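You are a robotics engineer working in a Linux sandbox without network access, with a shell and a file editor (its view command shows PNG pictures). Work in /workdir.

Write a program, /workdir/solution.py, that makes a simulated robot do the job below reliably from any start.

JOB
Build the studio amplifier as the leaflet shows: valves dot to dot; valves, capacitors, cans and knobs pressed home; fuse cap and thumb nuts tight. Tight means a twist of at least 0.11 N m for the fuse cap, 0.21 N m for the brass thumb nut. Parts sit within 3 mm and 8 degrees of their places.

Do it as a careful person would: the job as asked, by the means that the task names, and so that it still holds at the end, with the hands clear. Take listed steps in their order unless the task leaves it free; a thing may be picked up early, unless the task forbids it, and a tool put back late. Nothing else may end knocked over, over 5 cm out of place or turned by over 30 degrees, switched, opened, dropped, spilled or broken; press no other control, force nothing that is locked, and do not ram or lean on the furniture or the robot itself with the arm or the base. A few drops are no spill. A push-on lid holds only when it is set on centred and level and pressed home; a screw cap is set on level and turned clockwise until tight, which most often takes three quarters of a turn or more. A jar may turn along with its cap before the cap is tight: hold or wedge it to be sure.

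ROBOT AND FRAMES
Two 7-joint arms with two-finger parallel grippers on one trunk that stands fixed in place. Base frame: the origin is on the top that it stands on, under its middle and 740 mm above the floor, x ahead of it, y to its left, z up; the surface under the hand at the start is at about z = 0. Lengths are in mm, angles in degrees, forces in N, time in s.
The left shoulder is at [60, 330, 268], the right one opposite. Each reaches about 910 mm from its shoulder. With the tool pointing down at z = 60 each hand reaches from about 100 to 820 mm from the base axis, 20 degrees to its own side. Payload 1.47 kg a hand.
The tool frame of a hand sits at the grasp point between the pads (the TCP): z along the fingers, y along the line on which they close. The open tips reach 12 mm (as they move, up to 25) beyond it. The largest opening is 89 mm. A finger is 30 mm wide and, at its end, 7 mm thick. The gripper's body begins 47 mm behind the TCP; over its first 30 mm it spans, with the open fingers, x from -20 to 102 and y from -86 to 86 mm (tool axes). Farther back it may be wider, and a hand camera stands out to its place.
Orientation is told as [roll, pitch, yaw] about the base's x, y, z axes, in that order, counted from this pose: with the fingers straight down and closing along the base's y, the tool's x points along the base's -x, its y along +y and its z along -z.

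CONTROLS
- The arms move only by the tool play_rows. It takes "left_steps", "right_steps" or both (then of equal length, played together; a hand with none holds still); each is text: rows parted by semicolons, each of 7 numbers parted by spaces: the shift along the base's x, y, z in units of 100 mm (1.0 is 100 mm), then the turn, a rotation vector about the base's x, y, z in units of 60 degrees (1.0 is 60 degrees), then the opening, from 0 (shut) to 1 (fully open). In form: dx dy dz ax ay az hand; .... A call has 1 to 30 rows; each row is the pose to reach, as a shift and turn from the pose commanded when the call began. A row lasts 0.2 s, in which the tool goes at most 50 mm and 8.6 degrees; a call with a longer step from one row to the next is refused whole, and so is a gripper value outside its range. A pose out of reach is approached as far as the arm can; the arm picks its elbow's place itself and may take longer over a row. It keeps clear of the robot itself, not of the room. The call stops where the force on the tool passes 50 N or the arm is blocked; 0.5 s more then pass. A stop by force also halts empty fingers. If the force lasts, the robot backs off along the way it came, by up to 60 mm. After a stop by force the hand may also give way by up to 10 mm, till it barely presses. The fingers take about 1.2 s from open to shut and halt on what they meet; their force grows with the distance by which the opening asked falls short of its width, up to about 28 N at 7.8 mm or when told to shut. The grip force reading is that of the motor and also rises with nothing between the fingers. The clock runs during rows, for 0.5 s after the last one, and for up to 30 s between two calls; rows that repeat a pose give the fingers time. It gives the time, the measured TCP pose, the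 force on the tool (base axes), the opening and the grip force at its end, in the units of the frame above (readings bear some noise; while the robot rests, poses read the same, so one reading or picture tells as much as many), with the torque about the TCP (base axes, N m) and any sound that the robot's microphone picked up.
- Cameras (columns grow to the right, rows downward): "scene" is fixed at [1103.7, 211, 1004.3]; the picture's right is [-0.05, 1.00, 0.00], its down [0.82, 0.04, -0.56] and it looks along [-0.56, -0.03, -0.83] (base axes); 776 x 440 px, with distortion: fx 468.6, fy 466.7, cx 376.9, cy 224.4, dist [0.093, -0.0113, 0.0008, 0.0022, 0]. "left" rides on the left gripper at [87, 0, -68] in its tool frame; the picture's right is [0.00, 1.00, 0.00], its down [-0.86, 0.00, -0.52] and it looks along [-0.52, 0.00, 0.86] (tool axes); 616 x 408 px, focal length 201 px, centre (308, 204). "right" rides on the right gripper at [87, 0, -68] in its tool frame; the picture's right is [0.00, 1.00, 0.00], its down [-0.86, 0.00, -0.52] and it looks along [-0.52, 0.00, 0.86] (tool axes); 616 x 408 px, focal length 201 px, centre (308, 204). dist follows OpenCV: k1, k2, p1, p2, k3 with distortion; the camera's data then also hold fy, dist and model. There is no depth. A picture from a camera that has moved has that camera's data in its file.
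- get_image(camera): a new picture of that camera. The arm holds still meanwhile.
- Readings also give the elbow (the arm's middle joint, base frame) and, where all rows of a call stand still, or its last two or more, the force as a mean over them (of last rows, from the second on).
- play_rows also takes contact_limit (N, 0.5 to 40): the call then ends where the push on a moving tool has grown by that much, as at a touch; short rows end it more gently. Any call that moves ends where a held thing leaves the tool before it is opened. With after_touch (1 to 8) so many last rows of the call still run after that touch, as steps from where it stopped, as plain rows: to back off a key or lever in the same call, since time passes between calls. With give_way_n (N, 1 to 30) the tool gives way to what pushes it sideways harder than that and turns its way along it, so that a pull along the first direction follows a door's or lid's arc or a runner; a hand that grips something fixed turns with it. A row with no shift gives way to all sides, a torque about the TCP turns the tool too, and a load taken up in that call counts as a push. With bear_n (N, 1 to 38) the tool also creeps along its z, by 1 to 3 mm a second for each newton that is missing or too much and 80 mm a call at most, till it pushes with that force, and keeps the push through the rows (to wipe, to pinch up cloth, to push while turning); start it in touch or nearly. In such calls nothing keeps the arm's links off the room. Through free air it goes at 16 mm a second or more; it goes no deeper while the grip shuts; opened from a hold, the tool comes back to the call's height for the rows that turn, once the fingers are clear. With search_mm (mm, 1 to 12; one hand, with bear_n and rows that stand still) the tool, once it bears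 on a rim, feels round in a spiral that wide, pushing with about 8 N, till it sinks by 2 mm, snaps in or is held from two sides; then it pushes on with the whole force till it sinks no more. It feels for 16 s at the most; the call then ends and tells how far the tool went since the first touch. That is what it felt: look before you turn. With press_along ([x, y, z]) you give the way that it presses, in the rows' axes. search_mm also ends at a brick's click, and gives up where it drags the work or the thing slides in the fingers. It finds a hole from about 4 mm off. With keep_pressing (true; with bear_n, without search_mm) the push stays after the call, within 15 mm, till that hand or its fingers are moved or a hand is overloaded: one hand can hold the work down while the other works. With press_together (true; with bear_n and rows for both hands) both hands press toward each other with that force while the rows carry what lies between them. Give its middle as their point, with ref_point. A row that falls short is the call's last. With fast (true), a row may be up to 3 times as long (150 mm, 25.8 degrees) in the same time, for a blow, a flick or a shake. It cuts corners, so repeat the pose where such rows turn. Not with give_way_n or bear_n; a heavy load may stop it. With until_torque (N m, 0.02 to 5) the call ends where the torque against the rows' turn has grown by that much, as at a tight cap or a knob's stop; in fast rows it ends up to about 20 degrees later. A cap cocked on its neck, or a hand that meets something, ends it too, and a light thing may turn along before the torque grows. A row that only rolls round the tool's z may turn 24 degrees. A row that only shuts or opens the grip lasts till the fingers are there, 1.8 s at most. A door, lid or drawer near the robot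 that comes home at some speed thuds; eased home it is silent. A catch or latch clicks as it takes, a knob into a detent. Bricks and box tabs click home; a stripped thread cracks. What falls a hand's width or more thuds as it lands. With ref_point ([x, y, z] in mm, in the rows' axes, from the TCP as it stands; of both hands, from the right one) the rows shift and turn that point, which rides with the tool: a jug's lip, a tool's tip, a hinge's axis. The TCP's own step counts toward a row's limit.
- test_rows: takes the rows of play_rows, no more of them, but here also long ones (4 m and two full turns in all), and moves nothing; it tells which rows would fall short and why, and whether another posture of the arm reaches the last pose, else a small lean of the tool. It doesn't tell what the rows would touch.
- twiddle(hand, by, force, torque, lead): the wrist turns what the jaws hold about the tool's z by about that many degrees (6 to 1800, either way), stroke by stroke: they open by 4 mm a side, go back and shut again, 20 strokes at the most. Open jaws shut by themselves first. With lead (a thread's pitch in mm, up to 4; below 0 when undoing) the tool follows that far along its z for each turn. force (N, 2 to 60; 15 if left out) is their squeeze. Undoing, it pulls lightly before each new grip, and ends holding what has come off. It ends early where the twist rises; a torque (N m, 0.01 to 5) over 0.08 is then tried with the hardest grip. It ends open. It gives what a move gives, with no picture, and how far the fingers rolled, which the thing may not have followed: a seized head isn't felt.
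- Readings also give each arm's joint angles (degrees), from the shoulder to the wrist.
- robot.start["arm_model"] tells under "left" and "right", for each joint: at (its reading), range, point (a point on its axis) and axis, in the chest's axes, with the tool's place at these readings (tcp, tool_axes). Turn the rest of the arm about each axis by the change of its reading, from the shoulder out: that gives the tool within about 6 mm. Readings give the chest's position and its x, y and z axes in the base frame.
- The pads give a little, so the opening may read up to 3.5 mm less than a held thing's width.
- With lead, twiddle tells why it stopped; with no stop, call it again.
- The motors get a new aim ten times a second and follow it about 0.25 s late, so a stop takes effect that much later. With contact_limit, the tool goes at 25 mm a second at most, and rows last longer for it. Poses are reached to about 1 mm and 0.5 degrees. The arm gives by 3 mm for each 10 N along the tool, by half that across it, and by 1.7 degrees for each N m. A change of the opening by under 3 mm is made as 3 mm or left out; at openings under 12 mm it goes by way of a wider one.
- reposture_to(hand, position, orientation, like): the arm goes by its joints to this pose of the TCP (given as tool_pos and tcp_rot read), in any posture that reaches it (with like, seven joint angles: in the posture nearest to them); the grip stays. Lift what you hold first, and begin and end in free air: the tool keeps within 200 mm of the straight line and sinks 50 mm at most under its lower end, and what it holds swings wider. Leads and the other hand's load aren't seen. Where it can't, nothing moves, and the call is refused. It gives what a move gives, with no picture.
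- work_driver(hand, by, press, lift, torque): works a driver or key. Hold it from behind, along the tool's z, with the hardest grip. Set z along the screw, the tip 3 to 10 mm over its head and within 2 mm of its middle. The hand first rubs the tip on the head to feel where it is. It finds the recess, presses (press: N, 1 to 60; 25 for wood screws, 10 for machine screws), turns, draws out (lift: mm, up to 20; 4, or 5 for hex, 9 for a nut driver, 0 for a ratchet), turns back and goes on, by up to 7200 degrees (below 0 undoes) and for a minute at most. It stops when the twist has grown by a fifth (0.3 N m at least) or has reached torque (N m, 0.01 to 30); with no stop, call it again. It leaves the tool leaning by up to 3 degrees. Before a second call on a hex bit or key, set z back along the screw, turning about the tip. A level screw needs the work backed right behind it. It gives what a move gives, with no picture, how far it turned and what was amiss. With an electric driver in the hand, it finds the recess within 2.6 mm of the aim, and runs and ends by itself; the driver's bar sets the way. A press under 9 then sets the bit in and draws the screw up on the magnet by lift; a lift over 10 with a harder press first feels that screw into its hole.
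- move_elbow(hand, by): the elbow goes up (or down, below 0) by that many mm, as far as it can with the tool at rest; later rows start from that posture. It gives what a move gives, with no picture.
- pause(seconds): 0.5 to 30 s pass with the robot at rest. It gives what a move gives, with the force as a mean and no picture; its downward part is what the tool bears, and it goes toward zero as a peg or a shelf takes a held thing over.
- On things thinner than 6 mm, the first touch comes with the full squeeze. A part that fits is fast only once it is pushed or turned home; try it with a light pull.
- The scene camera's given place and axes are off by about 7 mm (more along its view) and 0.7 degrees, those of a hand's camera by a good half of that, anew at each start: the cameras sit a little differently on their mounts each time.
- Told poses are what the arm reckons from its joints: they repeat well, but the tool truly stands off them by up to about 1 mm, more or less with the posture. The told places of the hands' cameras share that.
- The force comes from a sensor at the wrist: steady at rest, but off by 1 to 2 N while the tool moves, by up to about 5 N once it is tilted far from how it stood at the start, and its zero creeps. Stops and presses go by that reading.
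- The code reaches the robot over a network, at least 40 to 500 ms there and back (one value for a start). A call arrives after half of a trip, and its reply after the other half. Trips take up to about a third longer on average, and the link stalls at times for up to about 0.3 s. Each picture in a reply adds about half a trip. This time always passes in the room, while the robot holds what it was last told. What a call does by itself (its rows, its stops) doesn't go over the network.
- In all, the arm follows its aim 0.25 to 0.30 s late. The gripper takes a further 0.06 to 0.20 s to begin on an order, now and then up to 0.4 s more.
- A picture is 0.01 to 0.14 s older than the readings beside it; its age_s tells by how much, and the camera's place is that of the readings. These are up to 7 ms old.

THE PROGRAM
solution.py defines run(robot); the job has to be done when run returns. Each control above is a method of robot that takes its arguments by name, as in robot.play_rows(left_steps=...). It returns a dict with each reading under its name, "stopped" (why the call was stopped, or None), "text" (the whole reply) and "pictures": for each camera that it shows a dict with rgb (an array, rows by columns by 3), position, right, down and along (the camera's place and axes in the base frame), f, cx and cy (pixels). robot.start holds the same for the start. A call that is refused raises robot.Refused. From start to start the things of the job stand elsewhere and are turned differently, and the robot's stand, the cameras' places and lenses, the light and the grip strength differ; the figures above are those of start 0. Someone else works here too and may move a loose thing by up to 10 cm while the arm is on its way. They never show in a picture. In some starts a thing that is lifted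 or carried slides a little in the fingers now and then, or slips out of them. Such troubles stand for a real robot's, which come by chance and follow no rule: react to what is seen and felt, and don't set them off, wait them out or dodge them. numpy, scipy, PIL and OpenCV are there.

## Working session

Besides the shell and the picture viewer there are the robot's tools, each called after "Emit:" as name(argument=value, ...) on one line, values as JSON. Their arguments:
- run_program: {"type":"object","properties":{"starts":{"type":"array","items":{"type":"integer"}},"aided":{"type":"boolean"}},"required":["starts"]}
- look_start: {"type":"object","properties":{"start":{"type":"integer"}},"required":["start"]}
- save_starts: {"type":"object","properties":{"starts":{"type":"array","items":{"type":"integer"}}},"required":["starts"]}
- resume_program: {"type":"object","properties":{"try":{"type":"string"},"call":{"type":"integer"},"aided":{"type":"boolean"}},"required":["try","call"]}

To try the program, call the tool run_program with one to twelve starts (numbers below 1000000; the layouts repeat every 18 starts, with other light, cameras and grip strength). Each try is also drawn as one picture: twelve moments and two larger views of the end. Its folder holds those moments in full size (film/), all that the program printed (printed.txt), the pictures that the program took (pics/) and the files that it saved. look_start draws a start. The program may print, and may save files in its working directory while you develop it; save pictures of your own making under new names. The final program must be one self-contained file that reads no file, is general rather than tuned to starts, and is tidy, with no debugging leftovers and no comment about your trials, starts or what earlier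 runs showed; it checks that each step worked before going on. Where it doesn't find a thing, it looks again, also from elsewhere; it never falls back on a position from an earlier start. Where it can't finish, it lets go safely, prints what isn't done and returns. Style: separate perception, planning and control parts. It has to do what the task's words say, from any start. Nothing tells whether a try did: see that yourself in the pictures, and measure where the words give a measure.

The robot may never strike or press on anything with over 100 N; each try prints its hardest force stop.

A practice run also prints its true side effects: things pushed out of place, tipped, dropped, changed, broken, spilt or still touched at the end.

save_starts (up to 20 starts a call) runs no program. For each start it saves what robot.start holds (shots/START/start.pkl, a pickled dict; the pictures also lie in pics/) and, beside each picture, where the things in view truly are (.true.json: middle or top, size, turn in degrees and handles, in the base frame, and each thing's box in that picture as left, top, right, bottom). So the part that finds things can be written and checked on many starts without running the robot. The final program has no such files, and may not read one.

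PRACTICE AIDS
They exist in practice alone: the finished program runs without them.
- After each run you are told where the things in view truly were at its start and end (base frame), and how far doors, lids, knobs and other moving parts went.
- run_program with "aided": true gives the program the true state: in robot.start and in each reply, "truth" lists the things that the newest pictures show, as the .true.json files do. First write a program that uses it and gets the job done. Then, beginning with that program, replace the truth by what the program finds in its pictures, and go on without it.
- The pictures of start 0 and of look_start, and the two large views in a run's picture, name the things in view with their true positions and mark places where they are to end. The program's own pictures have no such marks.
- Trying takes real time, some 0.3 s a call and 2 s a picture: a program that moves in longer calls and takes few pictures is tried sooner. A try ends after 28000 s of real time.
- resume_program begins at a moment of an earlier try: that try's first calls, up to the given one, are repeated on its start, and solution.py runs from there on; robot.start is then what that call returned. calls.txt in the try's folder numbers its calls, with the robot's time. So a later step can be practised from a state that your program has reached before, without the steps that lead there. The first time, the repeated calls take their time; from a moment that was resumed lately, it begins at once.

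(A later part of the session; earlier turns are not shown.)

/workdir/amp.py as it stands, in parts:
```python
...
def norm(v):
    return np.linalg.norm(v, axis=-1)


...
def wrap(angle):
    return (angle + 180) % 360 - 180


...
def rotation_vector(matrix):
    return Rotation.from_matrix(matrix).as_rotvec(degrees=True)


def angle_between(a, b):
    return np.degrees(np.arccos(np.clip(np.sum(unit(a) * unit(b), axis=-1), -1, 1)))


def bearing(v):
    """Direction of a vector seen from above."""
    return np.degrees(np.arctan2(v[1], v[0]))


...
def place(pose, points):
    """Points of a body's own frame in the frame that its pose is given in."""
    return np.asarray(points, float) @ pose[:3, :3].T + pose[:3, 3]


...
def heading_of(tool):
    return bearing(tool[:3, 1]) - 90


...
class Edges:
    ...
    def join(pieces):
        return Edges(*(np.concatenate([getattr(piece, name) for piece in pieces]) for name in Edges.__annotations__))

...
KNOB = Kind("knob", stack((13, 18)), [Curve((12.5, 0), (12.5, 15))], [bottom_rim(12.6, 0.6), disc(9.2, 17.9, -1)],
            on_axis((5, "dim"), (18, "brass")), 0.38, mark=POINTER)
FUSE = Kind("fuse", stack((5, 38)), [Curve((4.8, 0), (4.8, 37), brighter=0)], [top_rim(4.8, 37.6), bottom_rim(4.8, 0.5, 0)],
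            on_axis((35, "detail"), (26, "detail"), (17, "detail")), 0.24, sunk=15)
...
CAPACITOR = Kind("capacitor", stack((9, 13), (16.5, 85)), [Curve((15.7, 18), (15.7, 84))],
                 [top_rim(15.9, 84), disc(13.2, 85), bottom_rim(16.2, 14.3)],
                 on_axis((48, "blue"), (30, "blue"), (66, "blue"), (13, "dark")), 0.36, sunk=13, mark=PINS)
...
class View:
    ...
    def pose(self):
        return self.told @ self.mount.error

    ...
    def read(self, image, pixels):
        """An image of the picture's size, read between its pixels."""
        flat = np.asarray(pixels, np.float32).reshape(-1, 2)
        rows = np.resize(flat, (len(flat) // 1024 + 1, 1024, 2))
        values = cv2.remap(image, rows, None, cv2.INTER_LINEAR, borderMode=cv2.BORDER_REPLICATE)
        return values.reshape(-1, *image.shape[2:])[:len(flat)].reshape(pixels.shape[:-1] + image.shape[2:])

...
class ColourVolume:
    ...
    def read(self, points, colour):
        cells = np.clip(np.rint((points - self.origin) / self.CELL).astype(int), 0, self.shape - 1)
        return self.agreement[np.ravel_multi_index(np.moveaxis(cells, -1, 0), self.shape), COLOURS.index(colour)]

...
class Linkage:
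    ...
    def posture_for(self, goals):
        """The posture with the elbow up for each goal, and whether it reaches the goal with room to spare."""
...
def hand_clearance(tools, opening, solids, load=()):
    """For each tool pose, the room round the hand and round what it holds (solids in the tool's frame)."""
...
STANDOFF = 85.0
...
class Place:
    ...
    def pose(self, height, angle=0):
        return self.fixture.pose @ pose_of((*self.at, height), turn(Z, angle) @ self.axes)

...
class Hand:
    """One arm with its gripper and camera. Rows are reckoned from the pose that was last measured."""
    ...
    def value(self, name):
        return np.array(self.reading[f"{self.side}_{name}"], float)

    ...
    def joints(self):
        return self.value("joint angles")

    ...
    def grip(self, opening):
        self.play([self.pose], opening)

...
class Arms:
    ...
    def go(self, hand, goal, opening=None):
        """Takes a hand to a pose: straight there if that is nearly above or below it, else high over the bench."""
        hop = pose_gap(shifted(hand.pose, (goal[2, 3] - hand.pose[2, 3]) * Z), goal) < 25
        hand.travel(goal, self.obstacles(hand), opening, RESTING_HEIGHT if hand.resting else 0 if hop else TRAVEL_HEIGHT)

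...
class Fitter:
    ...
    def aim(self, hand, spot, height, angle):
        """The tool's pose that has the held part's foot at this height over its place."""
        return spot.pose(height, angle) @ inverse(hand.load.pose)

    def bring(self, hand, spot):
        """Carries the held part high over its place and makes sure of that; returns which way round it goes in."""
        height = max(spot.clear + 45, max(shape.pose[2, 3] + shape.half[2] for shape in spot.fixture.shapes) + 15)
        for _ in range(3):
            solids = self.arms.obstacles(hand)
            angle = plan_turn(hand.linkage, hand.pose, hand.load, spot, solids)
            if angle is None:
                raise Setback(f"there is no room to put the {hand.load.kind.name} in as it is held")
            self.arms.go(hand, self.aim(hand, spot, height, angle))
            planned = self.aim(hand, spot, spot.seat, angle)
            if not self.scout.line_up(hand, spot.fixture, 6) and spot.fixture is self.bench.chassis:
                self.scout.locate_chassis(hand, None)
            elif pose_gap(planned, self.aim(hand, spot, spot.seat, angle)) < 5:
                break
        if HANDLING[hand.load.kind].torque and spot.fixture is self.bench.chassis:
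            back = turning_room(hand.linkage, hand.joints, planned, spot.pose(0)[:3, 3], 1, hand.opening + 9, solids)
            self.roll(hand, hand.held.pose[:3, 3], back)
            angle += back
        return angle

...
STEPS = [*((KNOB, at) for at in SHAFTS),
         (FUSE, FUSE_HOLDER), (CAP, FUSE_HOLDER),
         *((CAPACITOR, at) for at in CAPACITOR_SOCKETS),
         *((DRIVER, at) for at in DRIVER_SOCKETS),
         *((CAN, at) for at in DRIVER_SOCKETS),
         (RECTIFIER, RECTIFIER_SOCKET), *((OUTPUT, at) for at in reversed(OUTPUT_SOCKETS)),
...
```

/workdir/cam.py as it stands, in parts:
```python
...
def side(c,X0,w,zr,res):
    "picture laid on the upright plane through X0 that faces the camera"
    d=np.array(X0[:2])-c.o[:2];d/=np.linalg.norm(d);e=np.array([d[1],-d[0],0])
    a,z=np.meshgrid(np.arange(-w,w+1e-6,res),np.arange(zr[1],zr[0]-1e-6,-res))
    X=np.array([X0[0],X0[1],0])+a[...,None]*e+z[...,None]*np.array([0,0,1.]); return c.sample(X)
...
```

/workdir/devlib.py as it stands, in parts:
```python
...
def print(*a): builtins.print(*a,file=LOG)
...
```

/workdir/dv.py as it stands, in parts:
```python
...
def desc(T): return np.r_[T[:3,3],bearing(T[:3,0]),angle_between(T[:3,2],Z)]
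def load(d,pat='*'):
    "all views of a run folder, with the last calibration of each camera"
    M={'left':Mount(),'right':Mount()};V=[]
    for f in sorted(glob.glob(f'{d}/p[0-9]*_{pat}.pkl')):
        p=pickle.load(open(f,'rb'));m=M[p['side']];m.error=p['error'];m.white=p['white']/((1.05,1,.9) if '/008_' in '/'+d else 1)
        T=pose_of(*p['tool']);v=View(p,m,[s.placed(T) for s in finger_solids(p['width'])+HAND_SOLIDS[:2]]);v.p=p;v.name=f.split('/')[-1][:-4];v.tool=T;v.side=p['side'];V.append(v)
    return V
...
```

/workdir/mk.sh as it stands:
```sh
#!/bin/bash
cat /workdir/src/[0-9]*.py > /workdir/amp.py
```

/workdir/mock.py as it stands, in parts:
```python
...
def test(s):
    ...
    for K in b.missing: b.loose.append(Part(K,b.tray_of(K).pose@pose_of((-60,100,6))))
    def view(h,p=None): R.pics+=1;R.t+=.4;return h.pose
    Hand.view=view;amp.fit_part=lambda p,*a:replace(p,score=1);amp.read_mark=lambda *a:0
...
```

```bash
cd /workdir; sed -i 's/R.t+=.4;return h.pose/R.t+=.4;return 1/' mock.py; export OMP_NUM_THREADS=1 OPENBLAS_NUM_THREADS=1; (timeout 560 python mock.py 0 1 2 3 4 5 6 7 8 > o1.txt 2>&1 &) ; time timeout 560 python mock.py 9 10 11 12 13 14 15 16 17 > o2.txt 2>&1; sleep 1; tail -n 14 o1.txt o2.txt
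```

```text
==> o1.txt <==
0 t818 calls357 pics91 short0 [5, 5] [5, 5] knoR1 fusR1 [60, 300] capR1 capR2 driR1 shiR1 recR1 outR1 [300, 300] [290, 290]
1 t823 calls355 pics94 short0 [5, 5] [5, 5] knoR1 [60, 290] capR2 capR1 driR1 shiR1 shiR1 recR2 outR1 [290, 290] [260, 260]
2 t769 calls342 pics88 short0 [5, 5] [5, 5] knoR1 [10, 290] capR2 capR1 shiR1 shiR1 recR1 outR1 [290, 290] [270, 270]
3 t862 calls378 pics100 short2 [5, 5] [5, 5] knoR1 [10, 290] capR1 capR1 driR3 shiR1 recR1 outR1 [300, 300] [280, 280]
4 t930 calls404 pics106 short0 [5, 5] [5, 5] knoR1 [10, 290] fusR1 capR1 driR1 driR3 shiR1 recR2 outR2 [300, 300] [290, 290]
5 t834 calls366 pics94 short0 [5, 5] [5, 5] knoR1 [10, 290] capR3 capR2 driR1 driR1 recR1 outR1 [300, 300] [300, 290]
6 t825 calls366 pics94 short1 [5, 5] [5, 5] knoR1 [10, 290] capR2 driR2 shiR1 recR2 [300, 300] [300, 290]
7 t858 calls374 pics94 short2 [5, 5] [5, 5] knoR1 [10, 290] capR1 capR2 driR3 driR1 shiR1 recR1 outR1 [300, 300] [300, 290]
8 t779 calls338 pics88 short0 [5, 5] [5, 5] knoR1 [60, 290] capR1 capR1 driR2 shiR2 recR2 outR1 [300, 300] [300, 290] thuR1

==> o2.txt <==
9 t858 calls368 pics97 short0 [5, 5] [5, 5] knoR1 [70, 280] capR3 capR3 driR2 shiR1 recR1 outR1 [290, 290] [260, 260]
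10 t826 calls363 pics94 short0 [5, 5] [5, 5] knoR1 [10, 280] capR2 driR1 shiR1 recR1 outR2 [300, 300] [300, 290]
11 t783 calls344 pics88 short0 [5, 5] [5, 5] knoR1 [10, 290] capR2 capR1 driR2 shiR1 recR1 valR1 [300, 300] [270, 270]
12 t883 calls375 pics100 short0 [5, 5] [5, 5] knoR1 fusR1 [60, 290] capR1 capR1 driR2 driR1 shiR1 recR2 outR1 [300, 300] [270, 270]
13 t918 calls396 pics103 short0 [5, 5] [5, 5] knoR1 [10, 290] capR4 driR3 driR3 recR1 outR1 valR1 [300, 300] [280, 280]
14 t791 calls352 pics88 short0 [5, 5] [5, 5] knoR1 fusR1 [10, 290] capR1 capR1 driR1 recR1 outR1 [300, 300] [270, 280] thuR1
15 t789 calls346 pics88 short0 [5, 5] [5, 5] [10, 300] capR1 capR1 driR2 shiR1 recR2 outR1 [300, 300] [290, 280]
16 t353 calls146 pics44 short0 [5, 5] [5, 5] knoR1 [80, 240] capR1 capacitor: there is no clear way for the hand
17 t834 calls358 pics94 short0 [5, 5] [5, 5] knoR1 fusR1 [60, 300] capR2 capR1 driR2 driR1 shiR1 recR1 [300, 300] [290, 280]
real	2m48.040s
user	2m47.029s
sys	0m0.233s
```

```bash
cd /workdir; cat > t.py <<'E'
import sys;sys.argv=sys.argv[:1]
from mock import *
tr=Hand.travel
def travel(h,goal,solids,opening,lowest):
    try: tr(h,goal,solids,opening,lowest)
    except Setback as e:
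        print(e,h.side,desc(h.pose),h.joints,'->',desc(goal),h.linkage.posture_for([goal]),lowest,h.load and h.load.kind.name,hand_clearance([h.pose,goal],h.opening,solids,h.cargo))
        import traceback;traceback.print_stack(limit=5);raise
Hand.travel=travel
test(16)
E
python t.py 2>&1 | tail -14
```

```text
  File "/workdir/amp.py", line 1821, in fit
    self.press_in(hand, socket)
  File "/workdir/amp.py", line 1931, in press_in
    kind, angle = hand.load.kind, self.bring(hand, socket)
  File "/workdir/amp.py", line 1888, in bring
    self.arms.go(hand, self.aim(hand, spot, height, angle))
  File "/workdir/amp.py", line 1626, in go
    hand.travel(goal, self.obstacles(hand), opening, RESTING_HEIGHT if hand.resting else 0 if hop else TRAVEL_HEIGHT)
  File "/workdir/t.py", line 8, in travel
    import traceback;traceback.print_stack(limit=5);raise
there is no clear way for the hand right [ 447.34  114.85  400.   -175.    180.  ] [  48.97   32.26    0.     43.53    0.    104.2  -136.03] -> [ 499.85  175.2   274.49 -175.    180.  ] (array([[  48.97,   50.3 ,    0.  ,   36.  ,    0.  ,   94.91, -136.03]]), array([False])) 230.0 capacitor [27. 27.]
16 t353 calls146 pics44 short0 [5, 5] [5, 5] knoR1 [80, 240] capR1 capacitor: there is no clear way for the hand
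```

```bash
cd /workdir; python - <<'E'
def sub(p,a,b,n=1):
    s=open(p).read();assert a in s,(p,a);open(p,'w').write(s.replace(a,b,n))
sub('src/80_fitter.py','''        height = max(spot.clear + 45, max(shape.pose[2, 3] + shape.half[2] for shape in spot.fixture.shapes) + 15)
''','''        low = spot.seat + STANDOFF
        high = max(low, *(shape.pose[2, 3] + shape.half[2] + 15 for shape in spot.fixture.shapes))
''')
sub('src/80_fitter.py','''            self.arms.go(hand, self.aim(hand, spot, height, angle))
''','''            tools = [self.aim(hand, spot, height, angle) for height in np.linspace(low, high, 4)]
            self.arms.go(hand, tools[max(np.flatnonzero(hand.linkage.posture_for(tools)[1]), default=0)])
''')
E
cat > devhook.py <<'E'


# ---- development only
import pickle, time, builtins, traceback, os, re
np.set_printoptions(precision=1, suppress=True, linewidth=200)
LOG = open("log.txt", "w", buffering=1)
T0 = time.process_time()
START = int(re.findall(r"start(\d+)", os.getcwd())[-1]) if re.findall(r"start(\d+)", os.getcwd()) else -1
def log(*a): builtins.print(*a, file=LOG)
def print(*a): builtins.print(*a); log("!!", *a)
def desc(T): return np.r_[T[:3, 3], bearing(T[:3, 0]), angle_between(T[:3, 2], Z)]
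TAG = ["start"]; COUNT = [0]; TRUTH = [None]; CALLS = [0]; LAST = [None]; WORLD = {}
NAMES = {CAPACITOR: "can capacitor", KNOB: "fluted knob", FUSE: "cartridge fuse"}
_call, _view = Hand.call, Hand.view
def call(self, control, **kw):
    rep = _call(self, control, **kw); CALLS[0] += 1
    if control == "get_image":
        TRUTH[0] = rep.get("truth"); return rep
    s = self.side; opts = {k: v for k, v in kw.items() if not k.endswith("_steps") and k not in ("hand", "position", "orientation", "like", "press_along")}
    n = kw.get(s + "_steps", "").count(";") + 1
    P = self.pose
    extra = [x.split("; the commanded")[0].replace("the force on the tool changed by as much as was asked", "CONTACT").replace(" (left hand)", "").replace(" (right hand)", "") for x in rep["text"].split("\n") if not x.startswith(("left_", "right_", "time_s", "chest")) and "joints allow" not in x and "stops so far" not in x]
    o = ",".join(f"{k[:5]}={v}" if v is not True else k for k, v in opts.items())
    log(f"  #{CALLS[0]} t{rep['time_s']:.0f} {s[0]} {control[:4]}{n} {o} p{P[:3,3]} h{heading_of(P):.1f} l{angle_between(P[:3,2],-Z):.1f} F{self.value('contact_force')} T{np.round(self.value('wrist_torque'),2).tolist()} w{self.opening:.1f}" + (f" foot{self.foot_height:.1f}" if self.load else "") + (f" q{self.joints.round().astype(int)}" if kw.get('fast') or control[:4]=='repo' else '') + (f" {extra}" if extra else ""))
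    return rep
def view(self, picture=None):
    picture = picture or self.call("get_image", camera=self.side)["pictures"][self.side]
    v = _view(self, picture); COUNT[0] += 1
    p = dict(picture); p.update(tool=(self.pose[:3, 3], self.pose[:3, :3]), width=self.opening, truth=TRUTH[0], side=self.side, error=self.mount.error.copy(), white=self.mount.white.copy())
    b = WORLD.get("bench"); pack = lambda q: (q.kind.name, q.pose.copy())
    p.update(load=self.load and pack(self.held), loose=[pack(q) for q in b.loose], fitted=[pack(q) for q in b.fitted], fixtures=[(f.top, len(f.holes), f.pose.copy()) for f in b.fixtures], held=[pack(h.held) for h in WORLD["arms"].hands.values() if h.load])
    name = f"p{COUNT[0]:03d}_{self.side[0]}_{TAG[0]}.pkl"; pickle.dump(p, open(name, "wb")); v.name = name; log("  pic", name, f"call{CALLS[0]}")
    return v
Hand.call, Hand.view = call, view
def true_of(part):
    c = [t for t in TRUTH[0] or [] if t["name"] == NAMES.get(part.kind, part.kind.name)]
    return min(c, key=lambda t: norm(np.array(t["centre"]) - part.middle)) if c else None
def err(part):
    t = true_of(part)
    if not t: return f"at{desc(part.pose)}"
    return f"e{part.middle - t['centre']} yaw{wrap(bearing(part.pose[:3, 0]) - t['yaw']):.1f} tilt{angle_between(part.axis, Z):.1f}/{t['tilt']}"
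def wrap_method(cls, name, before=None, after=None):
    old = getattr(cls, name)
    def new(self, *a, **k):
        if before: before(self, *a, **k)
        r = old(self, *a, **k)
        if after: after(self, r, *a, **k)
        return r
    setattr(cls, name, new)
def tag(t): TAG[0] = t.replace(" ", "")
def spy(name):
    old = globals()[name]
    def new(*a, **k):
        r = old(*a, **k); WORLD[name] = r; return r
    globals()[name] = new
for n_ in ("fit_part", "fit_held", "fit_fixture", "read_mark"): spy(n_)
def mk():
    r = WORLD.pop("read_mark", "-"); return f"mark {r if r is None or isinstance(r, str) else round(float(r), 1)}"
def fixerr(f):
    t = [t for t in TRUTH[0] or [] if "chassis" in t["name"]]
    return f"e{f.pose[:2, 3] - t[0]['centre'][:2]} yaw{bearing(f.pose[:3, 0]) - t[0]['yaw']:.2f}" if t and f.top > 30 else f"at{desc(f.pose)}"
wrap_method(Scout, "__init__", after=lambda s, r, arms, bench: WORLD.update(bench=bench, arms=arms))
wrap_method(Scout, "survey", lambda s, *a: tag("survey"), lambda s, r, *a: [log("FOUND", q.kind.name, f"{q.score:.2f}", q.middle, q.axis if not q.upright else "") for q in s.bench.loose] + [log("FIXTURES", [desc(f.pose) for f in s.bench.fixtures], "missing", [k.name for k in s.bench.missing])])
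wrap_method(Scout, "locate_chassis", after=lambda s, r, h, *a, **k: log("CHASSIS", h.side, len(r), f"{WORLD['fit_fixture'].support:.2f}", fixerr(s.bench.chassis), h.mount.error[:3, 3], rotation_vector(h.mount.error[:3, :3])))
wrap_method(Scout, "take_stock", lambda s, *a: (tag("stock"), log("STOCK", a, [k.name for k in s.bench.missing])))
wrap_method(Scout, "examine", lambda s, q: tag("examine" + q.kind.name), lambda s, r, q: log("EXAMINE", q.kind.name, r, f"{WORLD['fit_part'].score:.2f}", err(q), mk()))
wrap_method(Scout, "confirm", after=lambda s, r, q, v: log("CONFIRM", q.kind.name, r, f"{WORLD['fit_part'].score:.2f}", err(q), mk()))
wrap_method(Scout, "check_load", after=lambda s, r, h, v: log("LOAD", h.load.kind.name, r, f"{WORLD['fit_held'].score:.2f}", err(h.held), mk(), "in tool", h.load.pose[:3, 3], h.load.axis * 57))
wrap_method(Scout, "line_up", lambda s, h, f, d: tag(("high" if d > 3 else "hover") + h.load.kind.name), lambda s, r, h, f, d: log("LINEUP", r, f"{WORLD['fit_fixture'].support:.2f} n{WORLD['fit_fixture'].count}", fixerr(f)))
wrap_method(Scout, "read_pins", lambda s, h: tag("pins"), lambda s, r, h: log("PINS", mk(), err(h.held)))
wrap_method(Fitter, "fit", lambda s, k, at: log(f"STEP {k.name} {at} cpu{time.process_time() - T0:.0f}"))
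wrap_method(Fitter, "choose", after=lambda s, r, k, so: (tag("over" + k.name), log("GRASP", k.name, r[1].side, f"spin{heading_of(r[1].grip):.0f} pitch{angle_between(r[1].grip[:3, 2], -Z):.0f} cost{r[1].cost:.1f} open{r[1].opening:.0f}", "socket" if r[1].place is so else r[1].place.at)))
wrap_method(Fitter, "recover", lambda s: log("RECOVER"))
_run = run
def run(robot):
    pickle.dump(robot.start, open("start.pkl", "wb"))
    if "SUBSETS" in globals(): STEPS[:] = [STEPS[i] for i in SUBSETS(START)]
    try: _run(robot)
    except Exception: log(traceback.format_exc()); raise
E
cat > exp.py <<'E'
def SUBSETS(s): return [[0,1,2,3,4,14,15,16],[5,6,7,8,9,10],[11,12,13,14,15,16]][{36:0,38:0,40:0,52:0,37:1,39:1,45:1,46:1,47:2,48:2,49:2,50:2}.get(s,0)]
E
./mk.sh; cat amp.py devhook.py exp.py > solution.py; python mock.py 16 | tail -3; mkdir -p /tmp/x_start36; cd /tmp/x_start36; python -c "
import sys;sys.path.insert(0,'/workdir');import solution;print(solution.START)"; head -c 600 /workdir/runs/008_start19/log.txt
```

```text
16 t875 calls377 pics100 short0 [5, 5] [5, 5] knoR1 [80, 240] capR1 capR1 driR1 driR1 recR1 outR1 outR1 [300, 290] thuR1 [270, 270]
36
  pic p001_l_start.pkl
  pic p002_r_start.pkl
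chassis [425.  137.5   0.   50.    0. ]
  #1 t2 c0 l play7 {'fast': True} p[300.  619.8 400.3] h-40.2 l0.1 F[-0.1  0.2  0.3] T[-0.02, 0.0, 0.0] w88.8 q[-36 -18 -11 107  -4  91  93]
  #2 t5 c0 r play8 {'fast': True} p[402.7   4.9 281. ] h-143.3 l0.2 F[0.  0.2 0.1] T[-0.02, -0.02, -0.01] w88.8 q[ 44   0   0 108   0  72   8]
  #3 t7 c0 r play8 {'fast': True} p[426.3 103.1 256.5] h-268.1 l0.2 F[-0.1  0.  -0.1] T[0.01, -0.01, 0.0] w88.8 q[ 56  18  -7  89   2  73 136]
  pic p003_r_cal.pkl
  #5 t9 c1 r play5 {'fast': True} p[500.2 148.2 292.4] h-213.0 l0.
```

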